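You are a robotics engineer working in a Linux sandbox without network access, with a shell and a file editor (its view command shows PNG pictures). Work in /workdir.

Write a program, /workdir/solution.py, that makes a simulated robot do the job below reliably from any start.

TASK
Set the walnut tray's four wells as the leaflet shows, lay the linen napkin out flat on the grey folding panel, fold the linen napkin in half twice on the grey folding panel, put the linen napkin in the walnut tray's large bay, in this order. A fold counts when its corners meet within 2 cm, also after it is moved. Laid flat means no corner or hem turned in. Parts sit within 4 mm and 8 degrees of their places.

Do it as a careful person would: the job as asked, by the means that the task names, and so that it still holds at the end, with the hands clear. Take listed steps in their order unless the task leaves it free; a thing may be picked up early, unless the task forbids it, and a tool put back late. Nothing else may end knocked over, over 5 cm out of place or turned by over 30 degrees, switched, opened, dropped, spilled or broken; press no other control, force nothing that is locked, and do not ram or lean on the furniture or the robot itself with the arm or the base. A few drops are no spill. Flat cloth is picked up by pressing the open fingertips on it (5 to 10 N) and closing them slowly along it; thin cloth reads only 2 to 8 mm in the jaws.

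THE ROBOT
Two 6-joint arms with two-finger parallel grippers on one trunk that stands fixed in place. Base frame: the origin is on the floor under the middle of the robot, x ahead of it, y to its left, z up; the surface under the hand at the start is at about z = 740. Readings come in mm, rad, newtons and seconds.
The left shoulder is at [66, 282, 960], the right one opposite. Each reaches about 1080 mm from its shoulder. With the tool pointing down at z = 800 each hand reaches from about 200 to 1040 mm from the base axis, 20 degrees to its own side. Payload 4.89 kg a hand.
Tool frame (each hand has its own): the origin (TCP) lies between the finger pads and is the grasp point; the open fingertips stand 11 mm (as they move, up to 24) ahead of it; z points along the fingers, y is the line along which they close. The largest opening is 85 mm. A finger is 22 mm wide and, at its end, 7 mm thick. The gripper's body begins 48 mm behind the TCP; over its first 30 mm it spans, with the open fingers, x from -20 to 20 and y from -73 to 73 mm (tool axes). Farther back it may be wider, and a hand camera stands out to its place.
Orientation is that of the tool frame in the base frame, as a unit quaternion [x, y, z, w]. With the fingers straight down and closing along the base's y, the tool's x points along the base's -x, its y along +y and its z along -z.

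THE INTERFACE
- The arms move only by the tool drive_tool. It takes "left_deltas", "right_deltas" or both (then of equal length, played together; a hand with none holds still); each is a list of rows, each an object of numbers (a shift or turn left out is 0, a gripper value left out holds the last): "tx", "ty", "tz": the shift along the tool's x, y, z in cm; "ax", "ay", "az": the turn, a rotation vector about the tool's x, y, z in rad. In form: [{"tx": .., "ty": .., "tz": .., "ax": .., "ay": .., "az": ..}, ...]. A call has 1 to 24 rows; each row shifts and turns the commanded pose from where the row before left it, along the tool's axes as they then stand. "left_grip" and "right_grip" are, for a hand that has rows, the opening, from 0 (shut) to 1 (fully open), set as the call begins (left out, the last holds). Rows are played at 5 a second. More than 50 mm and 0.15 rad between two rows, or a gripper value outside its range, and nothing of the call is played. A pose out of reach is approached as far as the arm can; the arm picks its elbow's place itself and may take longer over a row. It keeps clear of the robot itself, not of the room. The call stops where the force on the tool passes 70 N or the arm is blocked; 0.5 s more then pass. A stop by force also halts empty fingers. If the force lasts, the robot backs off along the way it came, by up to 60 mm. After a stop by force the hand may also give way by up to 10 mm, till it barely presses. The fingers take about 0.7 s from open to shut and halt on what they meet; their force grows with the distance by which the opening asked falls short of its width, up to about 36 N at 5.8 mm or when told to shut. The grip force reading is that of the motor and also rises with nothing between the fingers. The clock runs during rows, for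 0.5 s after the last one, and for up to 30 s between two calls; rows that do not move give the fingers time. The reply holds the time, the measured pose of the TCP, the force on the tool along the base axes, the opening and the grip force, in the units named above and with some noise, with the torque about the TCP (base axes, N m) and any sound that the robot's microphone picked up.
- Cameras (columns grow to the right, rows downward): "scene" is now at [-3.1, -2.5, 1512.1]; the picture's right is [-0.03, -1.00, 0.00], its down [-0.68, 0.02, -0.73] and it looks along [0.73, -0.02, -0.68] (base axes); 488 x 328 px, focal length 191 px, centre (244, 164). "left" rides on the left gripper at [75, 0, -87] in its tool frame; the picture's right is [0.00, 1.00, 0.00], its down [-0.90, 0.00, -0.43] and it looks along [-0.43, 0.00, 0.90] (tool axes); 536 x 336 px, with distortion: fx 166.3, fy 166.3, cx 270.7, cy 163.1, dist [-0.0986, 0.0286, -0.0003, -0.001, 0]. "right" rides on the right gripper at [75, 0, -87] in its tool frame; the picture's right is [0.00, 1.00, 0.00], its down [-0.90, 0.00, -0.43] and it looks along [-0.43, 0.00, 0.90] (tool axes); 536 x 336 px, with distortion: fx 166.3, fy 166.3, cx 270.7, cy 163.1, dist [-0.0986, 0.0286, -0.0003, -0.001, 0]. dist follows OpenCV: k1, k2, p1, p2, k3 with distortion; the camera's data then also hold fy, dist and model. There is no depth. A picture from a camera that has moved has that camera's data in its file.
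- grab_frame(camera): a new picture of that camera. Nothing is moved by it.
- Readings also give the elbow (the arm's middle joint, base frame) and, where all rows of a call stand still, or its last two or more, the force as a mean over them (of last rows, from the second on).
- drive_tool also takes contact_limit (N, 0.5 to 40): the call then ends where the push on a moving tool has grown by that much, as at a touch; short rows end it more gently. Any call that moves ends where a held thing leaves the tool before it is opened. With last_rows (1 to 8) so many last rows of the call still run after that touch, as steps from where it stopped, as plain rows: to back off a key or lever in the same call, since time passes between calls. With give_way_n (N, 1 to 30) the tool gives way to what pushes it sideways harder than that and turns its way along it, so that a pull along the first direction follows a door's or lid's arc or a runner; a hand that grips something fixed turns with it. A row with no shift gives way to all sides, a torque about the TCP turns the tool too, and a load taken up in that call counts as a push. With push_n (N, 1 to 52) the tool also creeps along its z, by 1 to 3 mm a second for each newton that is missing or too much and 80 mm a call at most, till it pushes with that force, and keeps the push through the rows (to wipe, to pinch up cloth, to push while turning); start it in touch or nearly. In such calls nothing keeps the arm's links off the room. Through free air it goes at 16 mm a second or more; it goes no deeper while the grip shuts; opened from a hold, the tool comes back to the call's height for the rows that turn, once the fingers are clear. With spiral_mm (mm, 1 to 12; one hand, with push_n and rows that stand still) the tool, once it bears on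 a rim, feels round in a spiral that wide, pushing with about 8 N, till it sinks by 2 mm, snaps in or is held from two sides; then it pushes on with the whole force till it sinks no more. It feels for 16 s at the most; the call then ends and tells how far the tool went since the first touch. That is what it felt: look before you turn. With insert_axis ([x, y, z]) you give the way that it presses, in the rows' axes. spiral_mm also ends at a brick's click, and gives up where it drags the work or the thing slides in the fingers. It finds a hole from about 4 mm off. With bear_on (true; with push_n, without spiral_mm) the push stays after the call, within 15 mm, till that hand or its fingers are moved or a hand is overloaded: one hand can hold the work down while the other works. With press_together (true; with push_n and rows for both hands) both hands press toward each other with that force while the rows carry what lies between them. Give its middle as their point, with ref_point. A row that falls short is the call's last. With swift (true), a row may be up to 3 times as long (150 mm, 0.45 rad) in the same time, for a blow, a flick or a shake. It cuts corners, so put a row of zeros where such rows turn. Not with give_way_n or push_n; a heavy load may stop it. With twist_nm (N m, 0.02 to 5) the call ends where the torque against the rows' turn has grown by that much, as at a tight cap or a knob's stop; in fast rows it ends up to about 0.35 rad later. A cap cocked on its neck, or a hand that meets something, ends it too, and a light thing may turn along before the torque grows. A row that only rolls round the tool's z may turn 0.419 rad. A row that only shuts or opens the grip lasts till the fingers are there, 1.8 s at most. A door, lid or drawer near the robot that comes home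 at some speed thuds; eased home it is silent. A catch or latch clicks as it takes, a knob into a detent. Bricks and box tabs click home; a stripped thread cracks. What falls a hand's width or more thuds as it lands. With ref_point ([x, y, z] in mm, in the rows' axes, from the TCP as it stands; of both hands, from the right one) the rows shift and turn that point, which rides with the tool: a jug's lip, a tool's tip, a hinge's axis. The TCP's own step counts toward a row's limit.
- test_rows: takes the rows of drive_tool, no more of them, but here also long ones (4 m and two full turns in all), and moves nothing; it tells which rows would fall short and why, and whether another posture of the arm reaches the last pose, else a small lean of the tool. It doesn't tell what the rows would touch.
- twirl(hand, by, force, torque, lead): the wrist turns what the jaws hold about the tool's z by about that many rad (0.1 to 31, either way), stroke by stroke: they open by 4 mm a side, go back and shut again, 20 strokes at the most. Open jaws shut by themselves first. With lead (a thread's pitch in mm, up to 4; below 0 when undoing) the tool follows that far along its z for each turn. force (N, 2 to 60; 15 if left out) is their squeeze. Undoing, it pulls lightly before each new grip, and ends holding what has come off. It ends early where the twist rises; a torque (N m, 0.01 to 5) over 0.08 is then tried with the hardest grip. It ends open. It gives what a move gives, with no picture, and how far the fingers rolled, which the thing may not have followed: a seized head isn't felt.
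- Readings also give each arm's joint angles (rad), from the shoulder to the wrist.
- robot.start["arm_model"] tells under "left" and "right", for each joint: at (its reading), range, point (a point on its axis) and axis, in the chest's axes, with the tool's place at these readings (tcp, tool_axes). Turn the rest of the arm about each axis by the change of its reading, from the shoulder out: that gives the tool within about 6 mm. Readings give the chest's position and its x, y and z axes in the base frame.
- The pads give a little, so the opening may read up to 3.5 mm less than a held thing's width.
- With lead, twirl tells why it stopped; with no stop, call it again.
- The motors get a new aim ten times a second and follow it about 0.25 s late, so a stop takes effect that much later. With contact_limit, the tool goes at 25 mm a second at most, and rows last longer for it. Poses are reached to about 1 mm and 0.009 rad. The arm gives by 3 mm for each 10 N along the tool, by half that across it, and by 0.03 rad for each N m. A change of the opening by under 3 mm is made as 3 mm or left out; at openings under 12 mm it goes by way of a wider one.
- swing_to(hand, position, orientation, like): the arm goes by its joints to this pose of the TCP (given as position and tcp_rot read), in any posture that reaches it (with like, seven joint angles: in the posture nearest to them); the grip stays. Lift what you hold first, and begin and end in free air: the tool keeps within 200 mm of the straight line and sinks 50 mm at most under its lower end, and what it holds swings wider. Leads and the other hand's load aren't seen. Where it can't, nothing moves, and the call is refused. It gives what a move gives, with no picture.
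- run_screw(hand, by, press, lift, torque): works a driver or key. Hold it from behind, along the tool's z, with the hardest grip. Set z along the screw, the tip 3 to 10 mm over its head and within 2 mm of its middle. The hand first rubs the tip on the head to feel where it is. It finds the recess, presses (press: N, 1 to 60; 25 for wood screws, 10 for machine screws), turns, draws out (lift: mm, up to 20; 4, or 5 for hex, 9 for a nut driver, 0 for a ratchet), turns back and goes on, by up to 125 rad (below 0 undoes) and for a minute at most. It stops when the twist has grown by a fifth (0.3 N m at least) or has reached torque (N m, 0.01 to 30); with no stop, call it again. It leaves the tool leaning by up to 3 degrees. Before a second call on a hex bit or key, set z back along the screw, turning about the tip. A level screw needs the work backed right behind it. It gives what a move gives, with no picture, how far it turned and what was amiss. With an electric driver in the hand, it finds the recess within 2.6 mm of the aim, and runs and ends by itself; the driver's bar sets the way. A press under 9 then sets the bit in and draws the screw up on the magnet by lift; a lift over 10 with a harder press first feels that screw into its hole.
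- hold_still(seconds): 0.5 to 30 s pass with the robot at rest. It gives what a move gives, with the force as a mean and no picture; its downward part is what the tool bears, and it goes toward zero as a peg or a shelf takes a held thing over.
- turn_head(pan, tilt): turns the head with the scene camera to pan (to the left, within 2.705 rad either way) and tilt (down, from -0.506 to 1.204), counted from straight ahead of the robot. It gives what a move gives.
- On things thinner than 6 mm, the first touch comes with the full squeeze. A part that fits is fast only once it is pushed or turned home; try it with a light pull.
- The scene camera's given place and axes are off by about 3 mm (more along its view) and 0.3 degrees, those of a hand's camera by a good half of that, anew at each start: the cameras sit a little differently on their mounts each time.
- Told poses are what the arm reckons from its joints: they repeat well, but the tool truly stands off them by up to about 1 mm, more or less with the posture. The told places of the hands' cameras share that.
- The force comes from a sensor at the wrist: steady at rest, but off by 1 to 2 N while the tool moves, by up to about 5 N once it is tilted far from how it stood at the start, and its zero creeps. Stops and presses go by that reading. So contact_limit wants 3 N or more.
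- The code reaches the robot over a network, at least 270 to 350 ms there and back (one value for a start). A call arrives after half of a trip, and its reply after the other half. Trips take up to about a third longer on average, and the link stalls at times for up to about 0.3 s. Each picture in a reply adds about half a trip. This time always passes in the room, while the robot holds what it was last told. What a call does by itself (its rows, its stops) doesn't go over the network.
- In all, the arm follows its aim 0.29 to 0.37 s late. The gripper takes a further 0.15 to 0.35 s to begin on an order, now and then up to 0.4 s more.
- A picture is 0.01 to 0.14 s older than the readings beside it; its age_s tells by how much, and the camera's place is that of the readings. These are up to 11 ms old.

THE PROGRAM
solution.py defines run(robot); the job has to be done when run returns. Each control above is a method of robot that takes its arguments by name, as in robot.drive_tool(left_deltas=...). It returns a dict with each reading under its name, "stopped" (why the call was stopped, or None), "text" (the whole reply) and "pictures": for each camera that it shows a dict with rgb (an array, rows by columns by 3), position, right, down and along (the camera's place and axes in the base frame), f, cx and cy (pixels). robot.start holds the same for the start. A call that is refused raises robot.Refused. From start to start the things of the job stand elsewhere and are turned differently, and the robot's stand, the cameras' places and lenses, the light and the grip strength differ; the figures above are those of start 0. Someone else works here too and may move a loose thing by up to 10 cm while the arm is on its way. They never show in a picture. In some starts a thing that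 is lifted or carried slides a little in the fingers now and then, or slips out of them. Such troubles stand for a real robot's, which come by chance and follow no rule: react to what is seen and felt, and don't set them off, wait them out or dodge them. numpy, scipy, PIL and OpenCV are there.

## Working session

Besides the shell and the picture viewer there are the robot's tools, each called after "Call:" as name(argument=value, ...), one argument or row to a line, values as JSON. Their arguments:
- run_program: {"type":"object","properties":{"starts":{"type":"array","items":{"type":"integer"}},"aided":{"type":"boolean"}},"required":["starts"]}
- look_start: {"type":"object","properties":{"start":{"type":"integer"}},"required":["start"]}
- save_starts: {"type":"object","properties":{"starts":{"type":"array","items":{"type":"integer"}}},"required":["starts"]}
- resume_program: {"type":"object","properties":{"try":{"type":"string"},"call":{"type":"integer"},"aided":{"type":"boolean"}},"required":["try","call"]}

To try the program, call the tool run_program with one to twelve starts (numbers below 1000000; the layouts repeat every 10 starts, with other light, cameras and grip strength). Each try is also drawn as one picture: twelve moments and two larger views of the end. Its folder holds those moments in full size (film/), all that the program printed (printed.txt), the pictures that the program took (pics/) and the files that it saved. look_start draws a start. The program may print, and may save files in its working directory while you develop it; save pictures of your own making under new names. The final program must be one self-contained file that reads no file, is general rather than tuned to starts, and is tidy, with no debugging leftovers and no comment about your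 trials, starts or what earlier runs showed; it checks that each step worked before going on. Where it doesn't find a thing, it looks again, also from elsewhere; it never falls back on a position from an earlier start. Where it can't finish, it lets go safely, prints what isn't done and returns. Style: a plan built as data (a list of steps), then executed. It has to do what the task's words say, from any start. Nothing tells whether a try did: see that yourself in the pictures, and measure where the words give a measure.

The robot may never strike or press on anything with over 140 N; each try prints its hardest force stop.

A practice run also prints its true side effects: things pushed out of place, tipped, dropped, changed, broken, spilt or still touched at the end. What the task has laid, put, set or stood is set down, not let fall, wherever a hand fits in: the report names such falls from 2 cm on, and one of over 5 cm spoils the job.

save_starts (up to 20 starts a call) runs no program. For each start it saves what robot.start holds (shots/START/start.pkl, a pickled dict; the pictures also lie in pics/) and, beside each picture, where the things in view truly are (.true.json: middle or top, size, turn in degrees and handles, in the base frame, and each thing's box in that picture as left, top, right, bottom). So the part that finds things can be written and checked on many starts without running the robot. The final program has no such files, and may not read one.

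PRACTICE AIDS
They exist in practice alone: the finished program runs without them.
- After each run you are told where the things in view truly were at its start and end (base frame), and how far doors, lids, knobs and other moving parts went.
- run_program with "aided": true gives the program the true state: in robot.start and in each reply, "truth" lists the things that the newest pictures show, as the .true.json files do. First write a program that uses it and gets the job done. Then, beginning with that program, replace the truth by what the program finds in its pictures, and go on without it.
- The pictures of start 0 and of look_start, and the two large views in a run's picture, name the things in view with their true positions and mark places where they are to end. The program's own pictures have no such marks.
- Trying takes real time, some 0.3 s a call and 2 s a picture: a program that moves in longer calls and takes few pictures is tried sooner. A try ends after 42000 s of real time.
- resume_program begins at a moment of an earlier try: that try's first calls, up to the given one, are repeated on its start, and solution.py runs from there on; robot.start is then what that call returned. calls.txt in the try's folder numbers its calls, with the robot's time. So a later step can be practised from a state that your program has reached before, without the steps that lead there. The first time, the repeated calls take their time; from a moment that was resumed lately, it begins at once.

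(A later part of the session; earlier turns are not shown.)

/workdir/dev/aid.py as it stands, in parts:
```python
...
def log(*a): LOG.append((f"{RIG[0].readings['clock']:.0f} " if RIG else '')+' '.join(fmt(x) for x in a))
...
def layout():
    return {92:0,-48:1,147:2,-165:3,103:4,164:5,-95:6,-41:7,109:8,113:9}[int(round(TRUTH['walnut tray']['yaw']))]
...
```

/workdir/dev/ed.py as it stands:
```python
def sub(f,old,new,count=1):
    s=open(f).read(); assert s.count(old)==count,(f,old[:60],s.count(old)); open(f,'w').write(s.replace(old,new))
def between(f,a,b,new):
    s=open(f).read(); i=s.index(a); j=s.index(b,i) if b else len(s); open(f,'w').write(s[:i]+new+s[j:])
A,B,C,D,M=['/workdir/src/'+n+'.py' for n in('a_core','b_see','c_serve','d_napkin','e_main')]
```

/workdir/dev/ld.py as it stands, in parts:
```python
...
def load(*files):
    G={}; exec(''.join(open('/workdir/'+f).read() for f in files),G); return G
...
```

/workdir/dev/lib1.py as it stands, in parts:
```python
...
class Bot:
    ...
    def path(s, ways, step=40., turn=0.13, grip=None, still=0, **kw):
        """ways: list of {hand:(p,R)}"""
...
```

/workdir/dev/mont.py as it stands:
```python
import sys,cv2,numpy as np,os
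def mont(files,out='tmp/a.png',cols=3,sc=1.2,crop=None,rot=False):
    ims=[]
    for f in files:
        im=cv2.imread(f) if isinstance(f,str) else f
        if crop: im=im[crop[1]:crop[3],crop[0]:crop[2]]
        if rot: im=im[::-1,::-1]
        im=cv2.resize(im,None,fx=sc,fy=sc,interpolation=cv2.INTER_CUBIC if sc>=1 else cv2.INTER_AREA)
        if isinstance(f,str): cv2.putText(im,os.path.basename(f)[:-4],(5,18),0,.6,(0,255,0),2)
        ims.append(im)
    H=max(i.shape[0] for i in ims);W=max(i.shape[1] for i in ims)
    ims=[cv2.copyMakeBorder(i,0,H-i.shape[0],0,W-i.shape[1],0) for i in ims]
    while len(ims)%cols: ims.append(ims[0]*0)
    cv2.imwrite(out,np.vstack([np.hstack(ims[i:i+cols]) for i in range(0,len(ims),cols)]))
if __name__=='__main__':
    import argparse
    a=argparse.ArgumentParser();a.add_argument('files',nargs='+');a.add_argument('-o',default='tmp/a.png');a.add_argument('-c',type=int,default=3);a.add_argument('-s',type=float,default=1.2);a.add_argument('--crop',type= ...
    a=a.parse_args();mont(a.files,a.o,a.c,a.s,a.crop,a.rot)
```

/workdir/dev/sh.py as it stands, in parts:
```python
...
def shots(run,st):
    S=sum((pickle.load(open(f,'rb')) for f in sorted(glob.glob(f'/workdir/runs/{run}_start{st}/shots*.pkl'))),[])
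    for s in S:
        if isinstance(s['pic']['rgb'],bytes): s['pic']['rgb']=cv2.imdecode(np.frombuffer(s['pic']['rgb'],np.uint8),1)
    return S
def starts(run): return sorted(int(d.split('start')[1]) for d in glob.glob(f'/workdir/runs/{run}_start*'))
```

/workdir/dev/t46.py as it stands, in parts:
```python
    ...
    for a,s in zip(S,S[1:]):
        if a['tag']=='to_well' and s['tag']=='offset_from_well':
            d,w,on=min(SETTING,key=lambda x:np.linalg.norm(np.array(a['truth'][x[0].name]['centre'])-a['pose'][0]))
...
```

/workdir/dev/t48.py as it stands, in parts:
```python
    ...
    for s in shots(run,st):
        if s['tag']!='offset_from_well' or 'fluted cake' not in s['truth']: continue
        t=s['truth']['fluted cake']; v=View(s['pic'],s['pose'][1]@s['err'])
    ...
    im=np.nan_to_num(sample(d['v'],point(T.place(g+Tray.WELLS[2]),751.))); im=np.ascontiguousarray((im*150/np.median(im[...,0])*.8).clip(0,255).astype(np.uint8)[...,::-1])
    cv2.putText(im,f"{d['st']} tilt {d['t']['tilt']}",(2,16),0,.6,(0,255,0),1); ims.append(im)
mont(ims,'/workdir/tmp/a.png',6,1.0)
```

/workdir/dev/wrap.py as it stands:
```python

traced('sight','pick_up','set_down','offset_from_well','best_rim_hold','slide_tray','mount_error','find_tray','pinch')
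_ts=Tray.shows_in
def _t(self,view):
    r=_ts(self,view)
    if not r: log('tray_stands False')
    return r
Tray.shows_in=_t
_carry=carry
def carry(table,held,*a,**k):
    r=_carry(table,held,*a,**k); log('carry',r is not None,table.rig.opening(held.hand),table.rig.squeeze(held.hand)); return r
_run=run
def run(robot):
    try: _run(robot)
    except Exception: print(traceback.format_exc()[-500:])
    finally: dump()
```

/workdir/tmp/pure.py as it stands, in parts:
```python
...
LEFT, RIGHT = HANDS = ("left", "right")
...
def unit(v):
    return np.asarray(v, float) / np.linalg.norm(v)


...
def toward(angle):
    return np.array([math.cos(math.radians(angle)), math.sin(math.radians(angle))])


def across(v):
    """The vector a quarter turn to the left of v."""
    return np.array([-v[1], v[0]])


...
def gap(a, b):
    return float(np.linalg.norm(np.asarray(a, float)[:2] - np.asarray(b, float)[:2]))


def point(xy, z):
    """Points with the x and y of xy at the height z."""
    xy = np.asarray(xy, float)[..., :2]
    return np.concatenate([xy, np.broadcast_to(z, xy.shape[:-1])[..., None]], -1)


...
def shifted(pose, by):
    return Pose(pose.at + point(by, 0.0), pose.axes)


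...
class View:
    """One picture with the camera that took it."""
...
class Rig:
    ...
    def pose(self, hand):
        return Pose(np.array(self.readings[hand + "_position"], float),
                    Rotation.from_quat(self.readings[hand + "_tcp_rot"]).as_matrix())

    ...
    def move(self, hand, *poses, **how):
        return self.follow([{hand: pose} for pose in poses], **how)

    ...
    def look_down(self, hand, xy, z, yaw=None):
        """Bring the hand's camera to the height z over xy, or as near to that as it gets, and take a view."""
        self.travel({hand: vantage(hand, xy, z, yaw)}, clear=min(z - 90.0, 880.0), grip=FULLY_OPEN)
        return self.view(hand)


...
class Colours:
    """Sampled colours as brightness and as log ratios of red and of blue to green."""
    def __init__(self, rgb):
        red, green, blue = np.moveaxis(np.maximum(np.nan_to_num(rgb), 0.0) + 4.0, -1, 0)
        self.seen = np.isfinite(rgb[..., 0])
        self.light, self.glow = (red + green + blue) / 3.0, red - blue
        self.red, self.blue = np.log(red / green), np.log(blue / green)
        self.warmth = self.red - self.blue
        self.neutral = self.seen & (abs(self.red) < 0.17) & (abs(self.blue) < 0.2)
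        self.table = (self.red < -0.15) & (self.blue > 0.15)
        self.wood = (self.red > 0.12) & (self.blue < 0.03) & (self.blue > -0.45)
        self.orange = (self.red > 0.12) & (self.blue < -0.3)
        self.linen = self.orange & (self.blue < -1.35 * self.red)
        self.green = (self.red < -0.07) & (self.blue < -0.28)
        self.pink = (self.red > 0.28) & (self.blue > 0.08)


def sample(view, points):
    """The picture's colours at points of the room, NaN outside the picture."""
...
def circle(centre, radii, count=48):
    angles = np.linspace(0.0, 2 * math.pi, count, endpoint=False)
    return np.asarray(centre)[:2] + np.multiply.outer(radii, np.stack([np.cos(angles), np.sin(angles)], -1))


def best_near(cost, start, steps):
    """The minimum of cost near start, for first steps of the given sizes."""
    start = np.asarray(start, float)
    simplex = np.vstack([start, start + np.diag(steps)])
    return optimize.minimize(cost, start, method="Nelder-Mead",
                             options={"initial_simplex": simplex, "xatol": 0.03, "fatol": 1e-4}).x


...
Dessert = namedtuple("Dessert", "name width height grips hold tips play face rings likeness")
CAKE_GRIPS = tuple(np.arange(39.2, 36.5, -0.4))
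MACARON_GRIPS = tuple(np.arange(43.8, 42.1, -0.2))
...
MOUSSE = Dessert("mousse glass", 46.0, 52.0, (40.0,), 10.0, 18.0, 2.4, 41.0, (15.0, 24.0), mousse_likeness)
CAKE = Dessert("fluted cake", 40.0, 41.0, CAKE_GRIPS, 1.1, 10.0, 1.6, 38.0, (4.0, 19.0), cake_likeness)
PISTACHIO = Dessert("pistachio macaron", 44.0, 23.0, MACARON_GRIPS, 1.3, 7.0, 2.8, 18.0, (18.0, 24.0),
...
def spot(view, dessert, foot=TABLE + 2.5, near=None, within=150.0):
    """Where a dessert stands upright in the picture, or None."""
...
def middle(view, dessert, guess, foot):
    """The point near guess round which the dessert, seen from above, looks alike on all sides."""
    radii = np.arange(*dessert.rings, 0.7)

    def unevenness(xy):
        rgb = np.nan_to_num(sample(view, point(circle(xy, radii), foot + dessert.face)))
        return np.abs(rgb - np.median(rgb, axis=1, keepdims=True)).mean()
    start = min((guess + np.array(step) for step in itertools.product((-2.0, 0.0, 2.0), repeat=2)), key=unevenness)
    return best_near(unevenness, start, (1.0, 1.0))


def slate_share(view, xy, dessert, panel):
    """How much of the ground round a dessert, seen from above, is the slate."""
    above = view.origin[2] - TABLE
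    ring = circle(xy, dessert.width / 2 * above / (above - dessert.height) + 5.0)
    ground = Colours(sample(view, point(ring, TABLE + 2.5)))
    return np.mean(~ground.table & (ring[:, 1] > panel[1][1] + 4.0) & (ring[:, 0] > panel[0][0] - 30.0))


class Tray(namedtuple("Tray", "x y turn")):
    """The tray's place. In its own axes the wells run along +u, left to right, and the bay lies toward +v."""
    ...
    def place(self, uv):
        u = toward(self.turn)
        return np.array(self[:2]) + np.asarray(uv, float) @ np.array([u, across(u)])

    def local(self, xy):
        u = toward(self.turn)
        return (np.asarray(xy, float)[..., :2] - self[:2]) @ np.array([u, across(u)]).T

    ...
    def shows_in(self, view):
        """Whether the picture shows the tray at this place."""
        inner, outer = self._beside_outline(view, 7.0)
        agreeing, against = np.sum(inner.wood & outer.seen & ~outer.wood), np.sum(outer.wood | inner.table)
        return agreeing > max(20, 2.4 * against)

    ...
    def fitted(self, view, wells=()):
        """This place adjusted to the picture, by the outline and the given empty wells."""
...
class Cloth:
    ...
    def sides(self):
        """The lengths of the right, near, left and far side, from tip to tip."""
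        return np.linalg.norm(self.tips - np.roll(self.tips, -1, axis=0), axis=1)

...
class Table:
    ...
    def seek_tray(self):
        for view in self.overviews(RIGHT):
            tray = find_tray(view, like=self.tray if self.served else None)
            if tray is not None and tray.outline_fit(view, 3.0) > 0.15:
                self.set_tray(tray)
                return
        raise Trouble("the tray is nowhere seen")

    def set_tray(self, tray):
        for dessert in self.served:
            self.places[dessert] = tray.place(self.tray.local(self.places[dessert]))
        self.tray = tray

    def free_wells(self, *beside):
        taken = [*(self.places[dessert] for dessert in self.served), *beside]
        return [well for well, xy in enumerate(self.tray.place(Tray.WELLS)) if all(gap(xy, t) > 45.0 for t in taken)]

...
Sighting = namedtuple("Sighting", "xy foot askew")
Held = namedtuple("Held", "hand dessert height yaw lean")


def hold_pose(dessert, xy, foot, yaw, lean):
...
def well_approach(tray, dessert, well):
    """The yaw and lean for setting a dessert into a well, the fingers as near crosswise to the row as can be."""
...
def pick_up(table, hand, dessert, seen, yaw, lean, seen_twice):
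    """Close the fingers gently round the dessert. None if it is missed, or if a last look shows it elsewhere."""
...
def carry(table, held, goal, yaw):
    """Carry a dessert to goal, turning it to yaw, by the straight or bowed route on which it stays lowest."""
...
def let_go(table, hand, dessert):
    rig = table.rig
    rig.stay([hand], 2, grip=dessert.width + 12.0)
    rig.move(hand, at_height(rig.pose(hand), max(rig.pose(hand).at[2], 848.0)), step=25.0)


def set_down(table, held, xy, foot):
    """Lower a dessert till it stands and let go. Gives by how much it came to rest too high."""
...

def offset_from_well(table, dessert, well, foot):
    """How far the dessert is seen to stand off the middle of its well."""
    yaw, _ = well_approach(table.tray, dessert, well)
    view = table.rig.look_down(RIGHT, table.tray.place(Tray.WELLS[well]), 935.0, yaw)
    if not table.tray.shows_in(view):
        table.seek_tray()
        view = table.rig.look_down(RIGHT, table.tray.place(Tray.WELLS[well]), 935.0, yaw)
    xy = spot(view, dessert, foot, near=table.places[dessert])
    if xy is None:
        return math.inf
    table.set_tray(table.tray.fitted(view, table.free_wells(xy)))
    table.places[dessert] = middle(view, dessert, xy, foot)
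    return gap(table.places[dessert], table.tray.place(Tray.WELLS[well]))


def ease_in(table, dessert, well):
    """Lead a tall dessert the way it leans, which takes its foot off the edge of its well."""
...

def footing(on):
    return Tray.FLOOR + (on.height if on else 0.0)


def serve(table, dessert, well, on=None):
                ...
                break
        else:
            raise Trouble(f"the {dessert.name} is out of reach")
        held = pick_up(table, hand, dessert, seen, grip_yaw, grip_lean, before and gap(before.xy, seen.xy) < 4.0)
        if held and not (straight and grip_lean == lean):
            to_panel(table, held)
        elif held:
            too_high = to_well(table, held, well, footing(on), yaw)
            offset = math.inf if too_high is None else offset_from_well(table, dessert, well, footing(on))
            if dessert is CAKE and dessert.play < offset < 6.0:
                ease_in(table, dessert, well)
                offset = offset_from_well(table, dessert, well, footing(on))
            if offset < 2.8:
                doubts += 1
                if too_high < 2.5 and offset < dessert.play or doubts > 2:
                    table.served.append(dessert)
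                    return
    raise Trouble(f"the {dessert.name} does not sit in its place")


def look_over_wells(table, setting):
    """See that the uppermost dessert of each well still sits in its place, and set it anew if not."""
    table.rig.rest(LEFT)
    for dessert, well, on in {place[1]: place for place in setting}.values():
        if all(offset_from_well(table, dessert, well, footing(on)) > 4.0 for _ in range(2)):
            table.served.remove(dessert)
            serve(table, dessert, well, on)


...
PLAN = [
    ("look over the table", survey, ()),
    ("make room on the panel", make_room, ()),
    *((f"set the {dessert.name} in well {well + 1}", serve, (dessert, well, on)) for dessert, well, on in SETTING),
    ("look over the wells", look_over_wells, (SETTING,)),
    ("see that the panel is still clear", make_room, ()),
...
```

View /workdir/tmp/a.png

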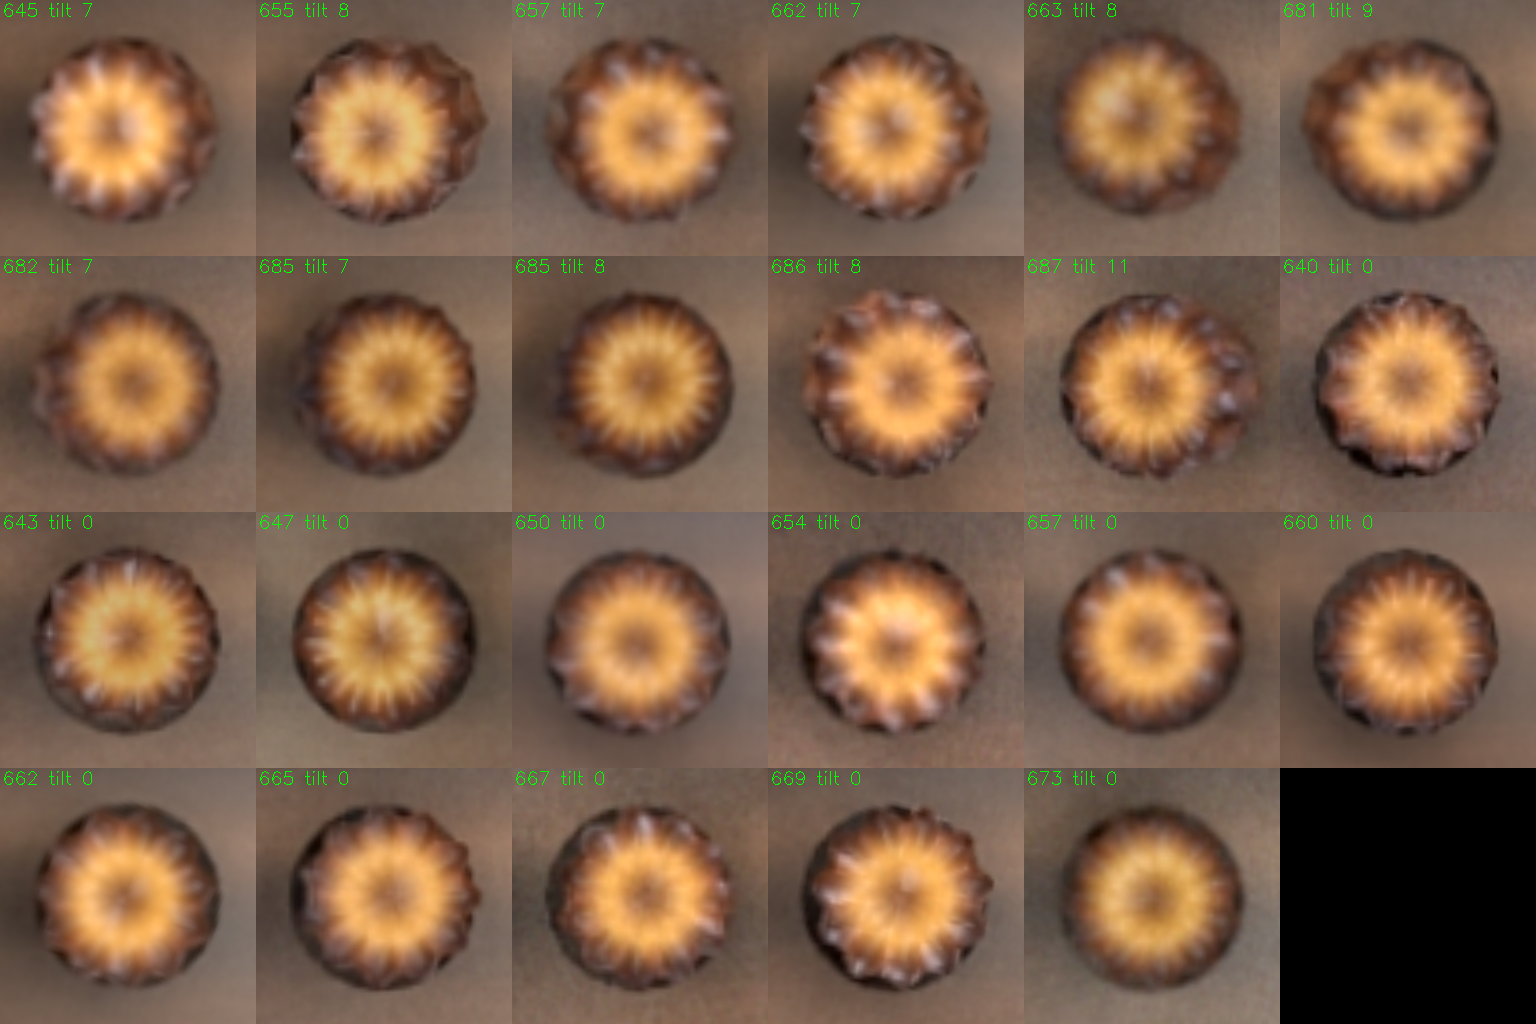

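```bash
cd /workdir && cat > dev/t49.py <<'EOF'
import sys; sys.path[:0]=['/workdir/tmp','/workdir/dev']
from pure import *; import pickle
np.set_printoptions(suppress=True,linewidth=200,precision=1)
D=pickle.load(open('/workdir/tmp/t48.pkl','rb'))
def lean1(view,top,mode):
    radii=np.arange(15.0,26.0,0.5)
    ring=circle(top,radii); c=Colours(sample(view,point(ring,Tray.FLOOR+CAKE.face)))
    wood=np.median(c.red[-1]); crust=np.median(c.red[0])
    if mode==0: w=np.clip((c.red-wood)/(crust-wood),0,1)
    if mode==1: w=np.clip((c.red-wood)/(crust-wood)*4-0.6,0,1)
    if mode==2: w=np.clip((c.red-wood)/(crust-wood)*2-0.2,0,1)
    if mode==3: w=np.clip((c.red-c.red[-3:].mean(0))/(crust-wood)*3-0.3,0,1)
    if mode==4: w=np.clip((c.red-wood)/0.1-0.3,0,1)
    reach=w.sum(0)*0.5
    return -2*(reach[:,None]*circle((0,0),1.0)).mean(0),wood,crust
for d in D: d['top']=middle(d['v'],CAKE,np.array(d['t']['centre'][:2]),Tray.FLOOR)
P=np.array([d['t']['tilt']>2 for d in D])
for mode in range(5):
    L=np.array([np.linalg.norm(lean1(d['v'],d['top'],mode)[0]) for d in D])
    print(mode,'perched',np.sort(L[P])[[0,1,2,3,4,len(L[P])//2,-1]],'seated',np.sort(L[~P])[[len(L[~P])//2,-5,-4,-3,-2,-1]])
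for d in D:
    l,w,c=lean1(d['v'],d['top'],1); T=d['T']
    if d['first'] and (d['t']['tilt']>2 or np.linalg.norm(l)>.6): print(d['st'],d['t']['tilt'],T.local(l+T[:2]),T.local(d['top'])-Tray.WELLS[2],round(float(w),2),round(float(c),2),'cam',T.local(d['v'].origin)-Tray.WELLS[2])
EOF
python3 dev/t49.py
```

```text
0 perched [1.1 1.2 1.3 1.3 1.4 1.6 2.7] seated [0.6 1.1 1.1 1.2 1.2 1.4]
1 perched [1.3 1.3 1.4 1.4 1.5 2.2 2.8] seated [0.7 1.  1.1 1.1 1.2 1.7]
2 perched [1.3 1.3 1.5 1.5 1.5 1.9 2.7] seated [0.7 1.  1.1 1.1 1.2 1.5]
3 perched [0.8 0.9 1.  1.  1.  2.  3.2] seated [0.5 1.  1.1 1.1 1.2 1.3]
4 perched [1.4 1.4 1.6 1.6 1.7 2.  2.7] seated [0.6 1.  1.  1.  1.1 1.3]
640 0 [0.6 0.7] [-0.2  0. ] 0.18 0.39 cam [-3.6 -1.5]
643 0 [-0.1 -0.7] [-0.1  0.3] 0.2 0.41 cam [-0.7 -1. ]
645 7 [-1.8 -1.5] [-3.8 -0.5] 0.22 0.36 cam [-2.5  0.7]
645 0 [ 0.3 -0.9] [-0.6 -0.5] 0.22 0.37 cam [-3.2  0.7]
647 0 [-1.  -0.2] [-0.7 -0.3] 0.17 0.44 cam [ 0.5 -0.3]
648 0 [ 0.6 -0.1] [ 0.7 -0.6] 0.2 0.37 cam [-1.6 -0.6]
649 0 [ 0.1 -0.8] [ 0.3 -0.5] 0.23 0.4 cam [ 1.2 -0.2]
651 0 [-0.8 -0.1] [-0.7 -0.3] 0.2 0.41 cam [-0.6 -0.3]
652 0 [-0.2 -0.6] [ 0.9 -1. ] 0.22 0.36 cam [ 1.3 -1.9]
654 0 [ 0.3 -0.6] [-0.4 -1.3] 0.21 0.39 cam [-0.7 -0.4]
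655 8 [-1.9 -1.8] [-1.5 -1. ] 0.2 0.37 cam [1.3 1.9]
656 0 [-0.  -0.7] [ 0.8 -0.5] 0.18 0.43 cam [-0.9  0. ]
657 7 [ 0.7 -1.3] [ 1.8 -1.1] 0.19 0.38 cam [-1.   0.8]
657 0 [-1.   0.1] [-1.   0.1] 0.19 0.4 cam [-1.7  0.3]
658 0 [-0.3 -0.7] [-1.  -0.7] 0.21 0.39 cam [0.1 0.2]
659 0 [0.6 0.5] [ 1.5 -0.1] 0.18 0.42 cam [-0.9 -1.4]
660 0 [-0.2 -0.6] [-0.6 -1.2] 0.21 0.41 cam [-4.3  0.1]
661 0 [-0.8  0.1] [-0.8 -0.8] 0.2 0.36 cam [-0.1  1.9]
662 7 [-1.  -0.8] [-2.3 -0.3] 0.17 0.39 cam [-2.8  0.1]
662 0 [ 0.5 -0.4] [-1.1 -0.4] 0.18 0.41 cam [-2.9  0.1]
662 0 [ 0.6 -0.4] [-2.2 -0.4] 0.17 0.38 cam [-2.9 -1.2]
663 8 [-1.8  0.5] [-2.9  1.7] 0.19 0.4 cam [ 1.6 -1.8]
664 0 [ 0.3 -0.9] [-0.  -0.5] 0.21 0.41 cam [-0.1 -0. ]
666 0 [-0.7  0.3] [-1.  -0.4] 0.21 0.42 cam [ 2.5 -1.7]
667 0 [-0.2  0.7] [ 1.9 -0.3] 0.17 0.37 cam [-0.3  0.3]
669 0 [ 1.  -0.3] [ 0.8 -0.2] 0.2 0.4 cam [-2.3 -0.1]
672 0 [ 0.6 -0.2] [ 1.6 -0.1] 0.2 0.43 cam [1.2 0.7]
673 0 [ 0.3 -0.8] [-0.1 -0.9] 0.14 0.4 cam [-0.9 -1.9]
673 0 [ 0.6 -0.8] [-0.7 -1.5] 0.12 0.4 cam [-2.3 -2. ]
681 0 [-0.6  0. ] [-0.5  0.4] 0.19 0.4 cam [-0.4  0.1]
681 9 [ 1.4 -0.8] [ 0.  -0.2] 0.18 0.4 cam [-0.5  1.5]
682 0 [ 1.2 -1.1] [ 0.3 -1.2] 0.22 0.41 cam [-0.9 -0.4]
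682 7 [ 2.5 -0.7] [ 1.1 -0.3] 0.22 0.41 cam [-1.4 -0.5]
683 0 [ 0.5 -0.9] [ 0.5 -0.5] 0.18 0.42 cam [-0.7  0.7]
685 0 [ 0.9 -0.3] [ 0.5 -0.6] 0.2 0.45 cam [-2.4 -3.5]
685 7 [ 1.9 -0.4] [ 1.9 -0.1] 0.19 0.47 cam [-0.8 -2.2]
685 0 [ 0.6 -0.7] [-0.3 -0.3] 0.2 0.46 cam [-1.4 -2.5]
685 8 [1.9 0.5] [1.1 0.3] 0.19 0.46 cam [-1.3 -2.5]
686 8 [ 1.9 -1.1] [ 2.2 -0.4] 0.24 0.37 cam [ 0.5 -2. ]
686 0 [-1.1 -0.4] [-1.3 -1.2] 0.24 0.38 cam [ 0.6 -1.9]
687 11 [-2.2 -0.5] [-0.8 -0.4] 0.2 0.4 cam [1.3 2.1]
```

```bash
cd /workdir && cat > dev/t49.py <<'EOF'
import sys; sys.path[:0]=['/workdir/tmp','/workdir/dev']
from pure import *; import pickle
from mont import mont
np.set_printoptions(suppress=True,linewidth=200,precision=2)
D=pickle.load(open('/workdir/tmp/t48.pkl','rb'))
for d in D: d['top']=middle(d['v'],CAKE,np.array(d['t']['centre'][:2]),Tray.FLOOR)
P=np.array([d['t']['tilt']>2 for d in D])
def rep(n,L):
    L=np.array(L); print(n,'perched',np.sort(L[P])[[0,1,2,len(L[P])//2,-1]],'seated',np.sort(L[~P])[[len(L[~P])//2,-4,-3,-2,-1]],'d=%.1f'%((L[P].mean()-L[~P].mean())/(L[P].std()+L[~P].std())))
dirs=circle((0,0),1.0)
def polar(d,radii): return Colours(sample(d['v'],point(circle(d['top'],radii),Tray.FLOOR+CAKE.face)))
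for ch in('red','warmth','light','glow'):
  for lo,hi in((14,16),(16,18),(17,19),(18,20),(19,21),(20,22),(17,21)):
    L=[];M=[]
    for d in D:
        c=polar(d,np.arange(lo,hi,.5)); x=getattr(c,ch).mean(0); w=getattr(polar(d,np.arange(25,28.)),ch).mean(0)
        if ch in('light','glow'): x=x/w.mean(); w=w/w.mean()
        L.append(np.linalg.norm(2*(x[:,None]*dirs).mean(0))); M.append(ndimage.uniform_filter1d(x-w,9,mode='wrap').max())
    rep(f'{ch} {lo} {hi} harm',L)
    if ch in('red','warmth'): rep(f'{ch} {lo} {hi} max',M)
L=[];L2=[];L3=[]
for d in D:
    radii=np.arange(16,26,.25); c=polar(d,radii)
    g=ndimage.gaussian_filter(np.log(c.light)-2*c.red,(2,1),order=(1,0),mode=('nearest','wrap'))
    r=ndimage.median_filter(radii[g.argmax(0)],5,mode='wrap'); d['r']=r
    L.append(np.linalg.norm(2*(r[:,None]*dirs).mean(0))); L2.append(ndimage.uniform_filter1d(r,9,mode='wrap').max()); L3.append(r.mean())
rep('outline harm',L); rep('outline max',L2); rep('mean r',L3)
EOF
python3 dev/t49.py | awk -F'd=' '$2>1.3'
```

```text
red 19 21 harm perched [0.05 0.06 0.06 0.07 0.11] seated [0.03 0.07 0.07 0.07 0.08] d=1.5
red 20 22 harm perched [0.01 0.04 0.04 0.05 0.08] seated [0.02 0.04 0.04 0.04 0.04] d=1.4
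red 20 22 max perched [0.03 0.03 0.04 0.11 0.19] seated [0.02 0.03 0.03 0.03 0.03] d=1.6
red 17 21 harm perched [0.06 0.06 0.06 0.08 0.12] seated [0.03 0.07 0.07 0.07 0.07] d=1.5
```

```bash
cd /workdir && cat > dev/t49.py <<'EOF'
import sys; sys.path[:0]=['/workdir/tmp','/workdir/dev']
from pure import *; import pickle
from mont import mont
np.set_printoptions(suppress=True,linewidth=200,precision=2)
D=pickle.load(open('/workdir/tmp/t48.pkl','rb'))
for d in D: d['top']=middle(d['v'],CAKE,np.array(d['t']['centre'][:2]),Tray.FLOOR); d['off']=d['top']-d['T'].place(Tray.WELLS[2])
P=np.array([d['t']['tilt']>2 for d in D])
def rep(n,L):
    L=np.array(L); print(n,'perched',np.sort(L[P])[[0,1,2,len(L[P])//2,-1]],'seated',np.sort(L[~P])[[len(L[~P])//2,-4,-3,-2,-1]],'d=%.1f'%((L[P].mean()-L[~P].mean())/(L[P].std()+L[~P].std())))
dirs=circle((0,0),1.0)
def lop(d,mode,lo):
    radii=np.arange(lo,26,.5); rgb=sample(d['v'],point(circle(d['top'],radii),Tray.FLOOR+CAKE.face)); c=Colours(rgb)
    if mode==0: w=np.clip((c.red-np.median(c.red[-1]))/0.1-0.3,0,1)
    if mode==1: w=np.clip((c.red-c.red[-3:].mean(0))/0.1-0.3,0,1)
    if mode in(2,3,4):
        h=c.red+(0.5,1.0,1.0)[mode-2]*c.blue; w=np.clip((h-np.median(h[-1]))/(.08,.08,.05)[mode-2]-0.3,0,1)
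    if mode in(5,6):
        h=c.red+(0.5,1.0)[mode-5]*c.blue; w=np.clip((h-h[-3:].mean(0))/.06-0.3,0,1)
    return -(w.sum(0)[:,None]*dirs).mean(0)
for mode in range(7):
  for lo in(15,17,18.5):
    V=[lop(d,mode,lo) for d in D]
    for k in(0,.3): rep(f'{mode} {lo} {k}',[np.linalg.norm(v+k*d['off']) for v,d in zip(V,D)])
ims=[]; F=[d for d in D if d['first']]
for d in [d for d in F if d['t']['tilt']>2]+[d for d in F if d['t']['tilt']<=2][::3][:13]:
    g=np.stack(np.meshgrid(np.arange(-32,32,.25),np.arange(32,-32,-.25)),-1); T=d['T']
    c=Colours(sample(d['v'],point(T.place(g+Tray.WELLS[2]),751.))); h=c.red+.7*c.blue; im=np.repeat(((h-np.median(h[0]))*900+60).clip(0,255).astype(np.uint8)[...,None],3,-1)
    cv2.putText(im,f"{d['st']} tilt {d['t']['tilt']}",(2,16),0,.6,(0,255,0),1); ims.append(im)
mont(ims,'/workdir/tmp/a.png',6,0.7)
EOF
python3 dev/t49.py | awk -F'd=' '$2>2.0'
```

```text
0 15 0 perched [1.35 1.42 1.62 1.97 2.73] seated [0.63 1.03 1.03 1.07 1.34] d=2.3
0 17 0 perched [1.18 1.41 1.52 1.91 2.47] seated [0.55 1.03 1.03 1.08 1.32] d=2.4
0 17 0.3 perched [1.51 1.61 1.7  2.26 3.22] seated [0.75 1.32 1.35 1.56 1.65] d=2.1
2 15 0 perched [1.36 1.37 1.54 2.21 2.77] seated [0.5  0.95 1.04 1.04 1.07] d=2.4
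2 15 0.3 perched [1.46 1.75 1.76 2.58 3.91] seated [0.7  1.24 1.36 1.36 1.4 ] d=2.1
2 17 0 perched [1.3  1.37 1.51 2.11 2.77] seated [0.46 0.97 1.04 1.05 1.1 ] d=2.4
2 17 0.3 perched [1.45 1.65 1.74 2.57 3.54] seated [0.66 1.27 1.32 1.36 1.4 ] d=2.2
2 18.5 0 perched [0.97 1.07 1.13 1.49 2.43] seated [0.31 0.74 0.76 0.88 0.89] d=2.1
5 15 0 perched [1.08 1.33 1.45 1.98 2.97] seated [0.42 0.95 0.96 0.96 1.16] d=2.1
5 17 0 perched [1.07 1.33 1.45 1.96 2.94] seated [0.41 0.92 0.95 0.96 1.1 ] d=2.2
5 18.5 0 perched [0.8  1.   1.16 1.62 2.5 ] seated [0.32 0.67 0.73 0.74 0.87] d=2.1
```

View /workdir/tmp/a.png

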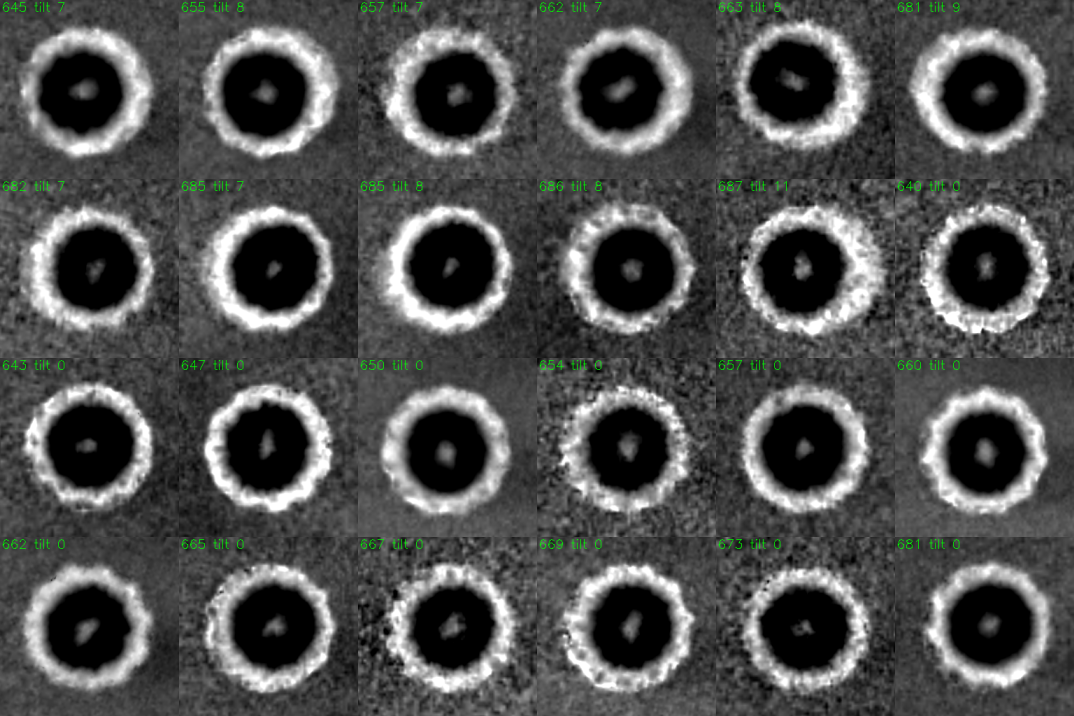

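```bash
cd /workdir && cat > dev/t49.py <<'EOF'
import sys; sys.path[:0]=['/workdir/tmp','/workdir/dev']
from pure import *; import pickle
np.set_printoptions(suppress=True,linewidth=200,precision=2)
D=pickle.load(open('/workdir/tmp/t48.pkl','rb'))
for d in D: d['top']=middle(d['v'],CAKE,np.array(d['t']['centre'][:2]),Tray.FLOOR); d['off']=d['top']-d['T'].place(Tray.WELLS[2])
P=np.array([d['t']['tilt']>2 for d in D])
def rep(n,L):
    L=np.array(L); print(n,'perched',np.sort(L[P])[[0,1,2,len(L[P])//2,-1]],'seated',np.sort(L[~P])[[len(L[~P])//2,-4,-3,-2,-1]],'d=%.1f'%((L[P].mean()-L[~P].mean())/(L[P].std()+L[~P].std())))
dirs=circle((0,0),1.0)
def lop(d,k,sc,o):
    radii=np.arange(9,25,.5); c=Colours(sample(d['v'],point(circle(d['top'],radii),Tray.FLOOR+CAKE.face)))
    h=c.red+k*c.blue; h=h-np.median(h[-1]); w=np.clip(h/(sc if sc>0 else -sc*np.median(h,axis=1).max())-o,0,1)
    return -(w.sum(0)[:,None]*dirs).mean(0)
for k in(.4,.6,.8):
  for sc,o in((.08,.3),(.05,.5),(.05,1),(.12,0),(-.6,.3),(-.4,.6),(-1,0)):
    V=[lop(d,k,sc,o) for d in D]
    for c in(0,.1): rep(f'{k} {sc} {o} {c}',[np.linalg.norm(v+c*(d['v'].origin[:2]-d['top'])) for v,d in zip(V,D)])
EOF
python3 dev/t49.py | sort -t= -k2 -n | tail -12
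cat > dev/t50.py <<'EOF'
import sys; sys.path[:0]=['/workdir/tmp','/workdir/dev']
from pure import *; from sh import *
np.set_printoptions(suppress=True,linewidth=200,precision=2)
def mid(view,guess,foot,rings,face,f):
    radii=np.arange(*rings,.7)
    def un(xy):
        x=f(Colours(sample(view,point(circle(xy,radii),foot+face)))); return np.abs(x-np.median(x,axis=1,keepdims=True)).mean()*100
    start=min((guess+np.array(s) for s in itertools.product((-2.,0.,2.),repeat=2)),key=un); return best_near(un,start,(1.,1.))
M={'hue':lambda c:c.red+.7*c.blue,'hue.5':lambda c:c.red+.5*c.blue,'hue1':lambda c:c.red+c.blue,'blue':lambda c:c.blue}
E={}
for run in sys.argv[1:]:
  for st in starts(run):
    for a in shots(run,st):
        t=a['truth'].get('fluted cake')
        if a['tag'] not in('sight','offset_from_well') or a['cam']!='right' or not t or t['tilt']>0 or st==653: continue
        ax=a['pose'][1]; v=View(a['pic'],ax@a['err']); c=np.array(t['centre'][:2])
        if gap(v.origin,c)>18: continue
        foot=t['foot_top_z'][0]; R=ax[:2,:2]*(-1,1)
        e=middle(v,CAKE,c,foot)-c; E.setdefault('rgb',[]).append([*e@R,*e])
        for n,f in M.items():
            for rings,face in(((4,19),38),((8,22),34)): e=mid(v,c,foot,rings,face,f)-c; E.setdefault((n,rings),[]).append([*e@R,*e])
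for k,v in E.items(): v=np.array(v); print(k,len(v),v.mean(0),v.std(0),'vs rgb',(v-E['rgb']).std(0)[:2])
EOF
python3 dev/t50.py 036 037 039
```

```text
0.6 0.05 1 0 perched [1.28 1.46 1.52 2.06 3.04] seated [0.49 1.07 1.11 1.25 1.31] d=2.2
0.6 0.05 1 0.1 perched [1.26 1.34 1.51 1.82 2.81] seated [0.48 1.01 1.17 1.21 1.23] d=2.2
0.4 -0.4 0.6 0.1 perched [1.26 1.31 1.36 1.73 2.34] seated [0.49 0.96 1.08 1.09 1.13] d=2.3
0.4 -0.6 0.3 0.1 perched [1.23 1.28 1.3  1.69 2.29] seated [0.49 0.95 1.03 1.04 1.05] d=2.3
0.4 -1 0 0 perched [0.97 1.26 1.54 1.9  2.29] seated [0.51 1.09 1.11 1.15 1.31] d=2.3
0.4 -0.4 0.6 0 perched [1.29 1.35 1.52 1.93 2.52] seated [0.53 1.07 1.1  1.17 1.23] d=2.4
0.4 -1 0 0.1 perched [1.02 1.24 1.31 1.61 2.01] seated [0.51 1.   1.01 1.07 1.23] d=2.4
0.4 0.08 0.3 0 perched [1.26 1.33 1.7  2.29 2.75] seated [0.55 1.18 1.18 1.24 1.28] d=2.4
0.4 -0.6 0.3 0 perched [1.3  1.3  1.54 1.88 2.45] seated [0.51 1.04 1.09 1.13 1.13] d=2.5
0.4 0.05 1 0 perched [1.31 1.4  1.53 2.15 2.64] seated [0.52 1.08 1.1  1.12 1.21] d=2.6
0.4 0.05 1 0.1 perched [1.28 1.36 1.45 1.86 2.41] seated [0.51 0.96 1.   1.09 1.12] d=2.6
0.4 0.08 0.3 0.1 perched [1.3  1.31 1.58 1.96 2.52] seated [0.52 1.04 1.05 1.08 1.2 ] d=2.6
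rgb 104 [ 0.4   0.17  0.43 -0.21] [0.65 0.48 0.63 0.47] vs rgb [0. 0.]
('hue', (4, 19)) 104 [ 0.24  0.08  0.18 -0.15] [0.58 0.37 0.51 0.47] vs rgb [0.34 0.35]
('hue', (8, 22)) 104 [ 0.23  0.07  0.18 -0.15] [0.59 0.39 0.52 0.48] vs rgb [0.32 0.33]
('hue.5', (4, 19)) 104 [ 0.27  0.09  0.22 -0.16] [0.58 0.37 0.51 0.48] vs rgb [0.29 0.3 ]
('hue.5', (8, 22)) 104 [ 0.27  0.09  0.23 -0.17] [0.59 0.39 0.52 0.49] vs rgb [0.29 0.28]
('hue1', (4, 19)) 104 [ 0.21  0.05  0.12 -0.15] [0.58 0.39 0.53 0.47] vs rgb [0.39 0.42]
('hue1', (8, 22)) 104 [ 0.19  0.05  0.13 -0.13] [0.6  0.4  0.53 0.48] vs rgb [0.37 0.39]
('blue', (4, 19)) 104 [-0.03 -0.22 -0.25 -0.1 ] [0.72 0.54 0.7  0.54] vs rgb [0.62 0.68]
('blue', (8, 22)) 104 [ 0.04 -0.11 -0.08 -0.11] [0.67 0.47 0.63 0.52] vs rgb [0.57 0.53]
```

```bash
cd /workdir && cat > tmp/e.py <<'EOF'
import sys; sys.path.insert(0,'/workdir/dev')
from ed import *
sub(B,'''        self.warmth = self.red - self.blue
''','''        self.warmth, self.hue = self.red - self.blue, self.red + 0.5 * self.blue
''')
sub(B,'CAKE_GRIPS = tuple(np.arange(39.2, 36.5, -0.4))','CAKE_GRIPS = tuple(np.arange(38.6, 37.0, -0.45))')
sub(B,'CAKE_GRIPS, 1.1, 10.0, 1.6, 38.0','CAKE_GRIPS, 1.1, 10.0, 2.8, 38.0')
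sub(B,'''looks alike on all sides."""
    radii''','''looks alike on all sides.

    The cake's glaze glints, so only its hue counts.
    """
    radii''')
sub(B,'''        return np.abs(rgb - np.median(rgb, axis=1, keepdims=True)).mean()
''','''        looks = 100.0 * Colours(rgb).hue if dessert is CAKE else rgb
        return np.abs(looks - np.median(looks, axis=1, keepdims=True)).mean()
''')
sub(B,'''def slate_share(''','''def cake_slant(view, top, foot):
    """Which way and how much the cake leans. Seen from above, its dark flank shows wider on the other side."""
    hue = Colours(sample(view, point(circle(top, np.arange(15.0, 26.0, 0.5)), foot + CAKE.face))).hue
    flank = np.clip((hue - np.median(hue[-1])) / 0.08 - 0.3, 0.0, 1.0).sum(axis=0)
    return -(flank[:, None] * circle((0.0, 0.0), 1.0)).mean(axis=0)


def slate_share(''')
s=open(C).read()
a=s.index('def offset_from_well'); b=s.index('def footing')
s=s[:a]+'''def look_into_well(table, dessert, well, foot):
    """How far the dessert is seen to stand off the middle of its well and, for the cake, how it leans."""
    yaw, _ = well_approach(table.tray, dessert, well)
    view = table.rig.look_down(RIGHT, table.tray.place(Tray.WELLS[well]), 935.0, yaw)
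    if not table.tray.shows_in(view):
        table.seek_tray()
        view = table.rig.look_down(RIGHT, table.tray.place(Tray.WELLS[well]), 935.0, yaw)
    xy = spot(view, dessert, foot, near=table.places[dessert])
    if xy is None:
        return Seat(math.inf, np.zeros(2))
    table.set_tray(table.tray.fitted(view, table.free_wells(xy)))
    top = table.places[dessert] = middle(view, dessert, xy, foot)
    off = top - table.tray.place(Tray.WELLS[well])
    return Seat(np.linalg.norm(off), cake_slant(view, top, foot) + 0.3 * off if dessert is CAKE else np.zeros(2))


def settle(table, dessert, well, foot):
    """How far a dessert ends off its well's middle. If its foot has caught on the edge, it is led the way it leans."""
    for allowed in (1.2, 1.6, 1.9):
        seat = look_into_well(table, dessert, well, foot)
        if seat.offset > 6.0 or np.linalg.norm(seat.slant) < allowed:
            return seat.offset
        caught = Sighting(table.tray.place(Tray.WELLS[well]), foot + 2.0, True)
        if pick_up(table, RIGHT, dessert, caught, *well_approach(table.tray, dessert, well), seen_twice=True):
            table.rig.move(RIGHT, shifted(table.rig.pose(RIGHT), 3.5 * unit(seat.slant)), step=1.0)
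            let_go(table, RIGHT, dessert)
    return math.inf


'''+s[b:]
open(C,'w').write(s)
sub(C,'''Held = namedtuple("Held", "hand dessert height yaw lean")
''','''Held = namedtuple("Held", "hand dessert height yaw lean")
Seat = namedtuple("Seat", "offset slant")
''')
sub(C,'''else offset_from_well(table, dessert, well, footing(on))
            if dessert is CAKE and dessert.play < offset < 6.0:
                ease_in(table, dessert, well)
                offset = offset_from_well(table, dessert, well, footing(on))
''','''else settle(table, dessert, well, footing(on))
''')
sub(C,'all(offset_from_well(table, dessert, well, footing(on)) > 4.0','all(look_into_well(table, dessert, well, footing(on)).offset > 4.0')
EOF
python3 tmp/e.py; sed -i "s/'offset_from_well'/'look_into_well'/" dev/wrap.py; sed -i "s/s\['tag'\]!='offset_from_well'/s['tag'] not in('offset_from_well','look_into_well')/" dev/t48.py; sed -i "s/s\['tag'\]=='offset_from_well'/s['tag'] in('offset_from_well','look_into_well')/" dev/t46.py
cat > dev/w2.py <<'EOF'

import random
_liw=look_into_well
def look_into_well(table,*a):
    r=_liw(table,*a); t=TRUTH['walnut tray']; T=Tray(*t['centre'][:2],t['yaw']); x=TRUTH['fluted cake']
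    log('STATE z',x['centre'][2],'tilt',x['tilt'],'seen',table.tray.local(table.places[CAKE])-Tray.WELLS[2],'slant',table.tray.local(r.slant+table.tray[:2])); return r
def trial(table):
    rig=table.rig; rnd=random.Random(layout())
    for k in range(7):
        xy=table.tray.place(Tray.WELLS[2]); yaw,lean=well_approach(table.tray,CAKE,2)
        if TRUTH['fluted cake']['tilt']>2: log('UNDETECTED'); return
        held=pick_up(table,RIGHT,CAKE,Sighting(table.places[CAKE],Tray.FLOOR,False),yaw,lean,True)
        if not held: continue
        off=rnd.uniform(2.3,4.5)*toward(yaw+rnd.choice([0,180,180,rnd.uniform(0,360)])); log('off',table.tray.local(xy+off)-Tray.WELLS[2])
        c=carry(table,held,xy+70*across(toward(table.tray.turn)),yaw); c=c and carry(table,c,xy+off,yaw+(rnd.uniform(-14,14) if lean==0 else 0))
        if not c: let_go(table,RIGHT,CAKE); return
        set_down(table,c,xy+off,Tray.FLOOR)
        log('settle',settle(table,CAKE,2,Tray.FLOOR))
PLAN[:]=[PLAN[0],PLAN[3],PLAN[4],('trial',trial,())]
EOF
bash dev/pure.sh; python3 dev/names.py; awk 'length>120' tmp/pure.py; bash dev/build.sh dev/w2.py
cat > dev/t49.py <<'EOF'
import sys; sys.path[:0]=['/workdir/tmp','/workdir/dev']
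from pure import *; import pickle
np.set_printoptions(suppress=True,linewidth=200,precision=2)
D=pickle.load(open('/workdir/tmp/t48.pkl','rb')); P=np.array([d['t']['tilt']>2 for d in D])
for d in D: d['top']=middle(d['v'],CAKE,np.array(d['t']['centre'][:2]),Tray.FLOOR); d['off']=d['top']-d['T'].place(Tray.WELLS[2]); d['s']=cake_slant(d['v'],d['top'],Tray.FLOOR)
for k in(0,.15,.3,.5):
    L=np.array([np.linalg.norm(d['s']+k*d['off']) for d in D]); print(k,'perched',np.sort(L[P])[:8],'seated',np.sort(L[~P])[-12:])
print('offset seated',np.sort([np.linalg.norm(d['off']) for d in D if d['t']['tilt']<=2])[-8:])
EOF
python3 dev/t49.py
```

```text
unused ['run'] ['run']
table missing set()
rig missing set()
long []
0 perched [1.2  1.3  1.63 1.73 1.74 1.75 1.75 1.76] seated [0.88 0.88 0.89 0.91 0.92 0.95 0.95 1.07 1.11 1.11 1.17 1.34]
0.15 perched [1.35 1.54 1.76 1.78 1.79 1.8  1.81 1.87] seated [0.99 0.99 0.99 1.01 1.03 1.03 1.11 1.15 1.24 1.31 1.39 1.42]
0.3 perched [1.4  1.79 1.81 1.82 1.84 1.87 1.94 1.99] seated [1.12 1.18 1.19 1.25 1.3  1.31 1.32 1.42 1.45 1.45 1.62 1.74]
0.5 perched [1.47 1.82 1.86 1.88 1.9  2.05 2.23 2.25] seated [1.45 1.47 1.52 1.55 1.62 1.63 1.64 1.71 1.71 1.79 2.13 2.16]
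offset seated [2.14 2.17 2.28 2.35 2.37 2.56 2.57 2.61]
```

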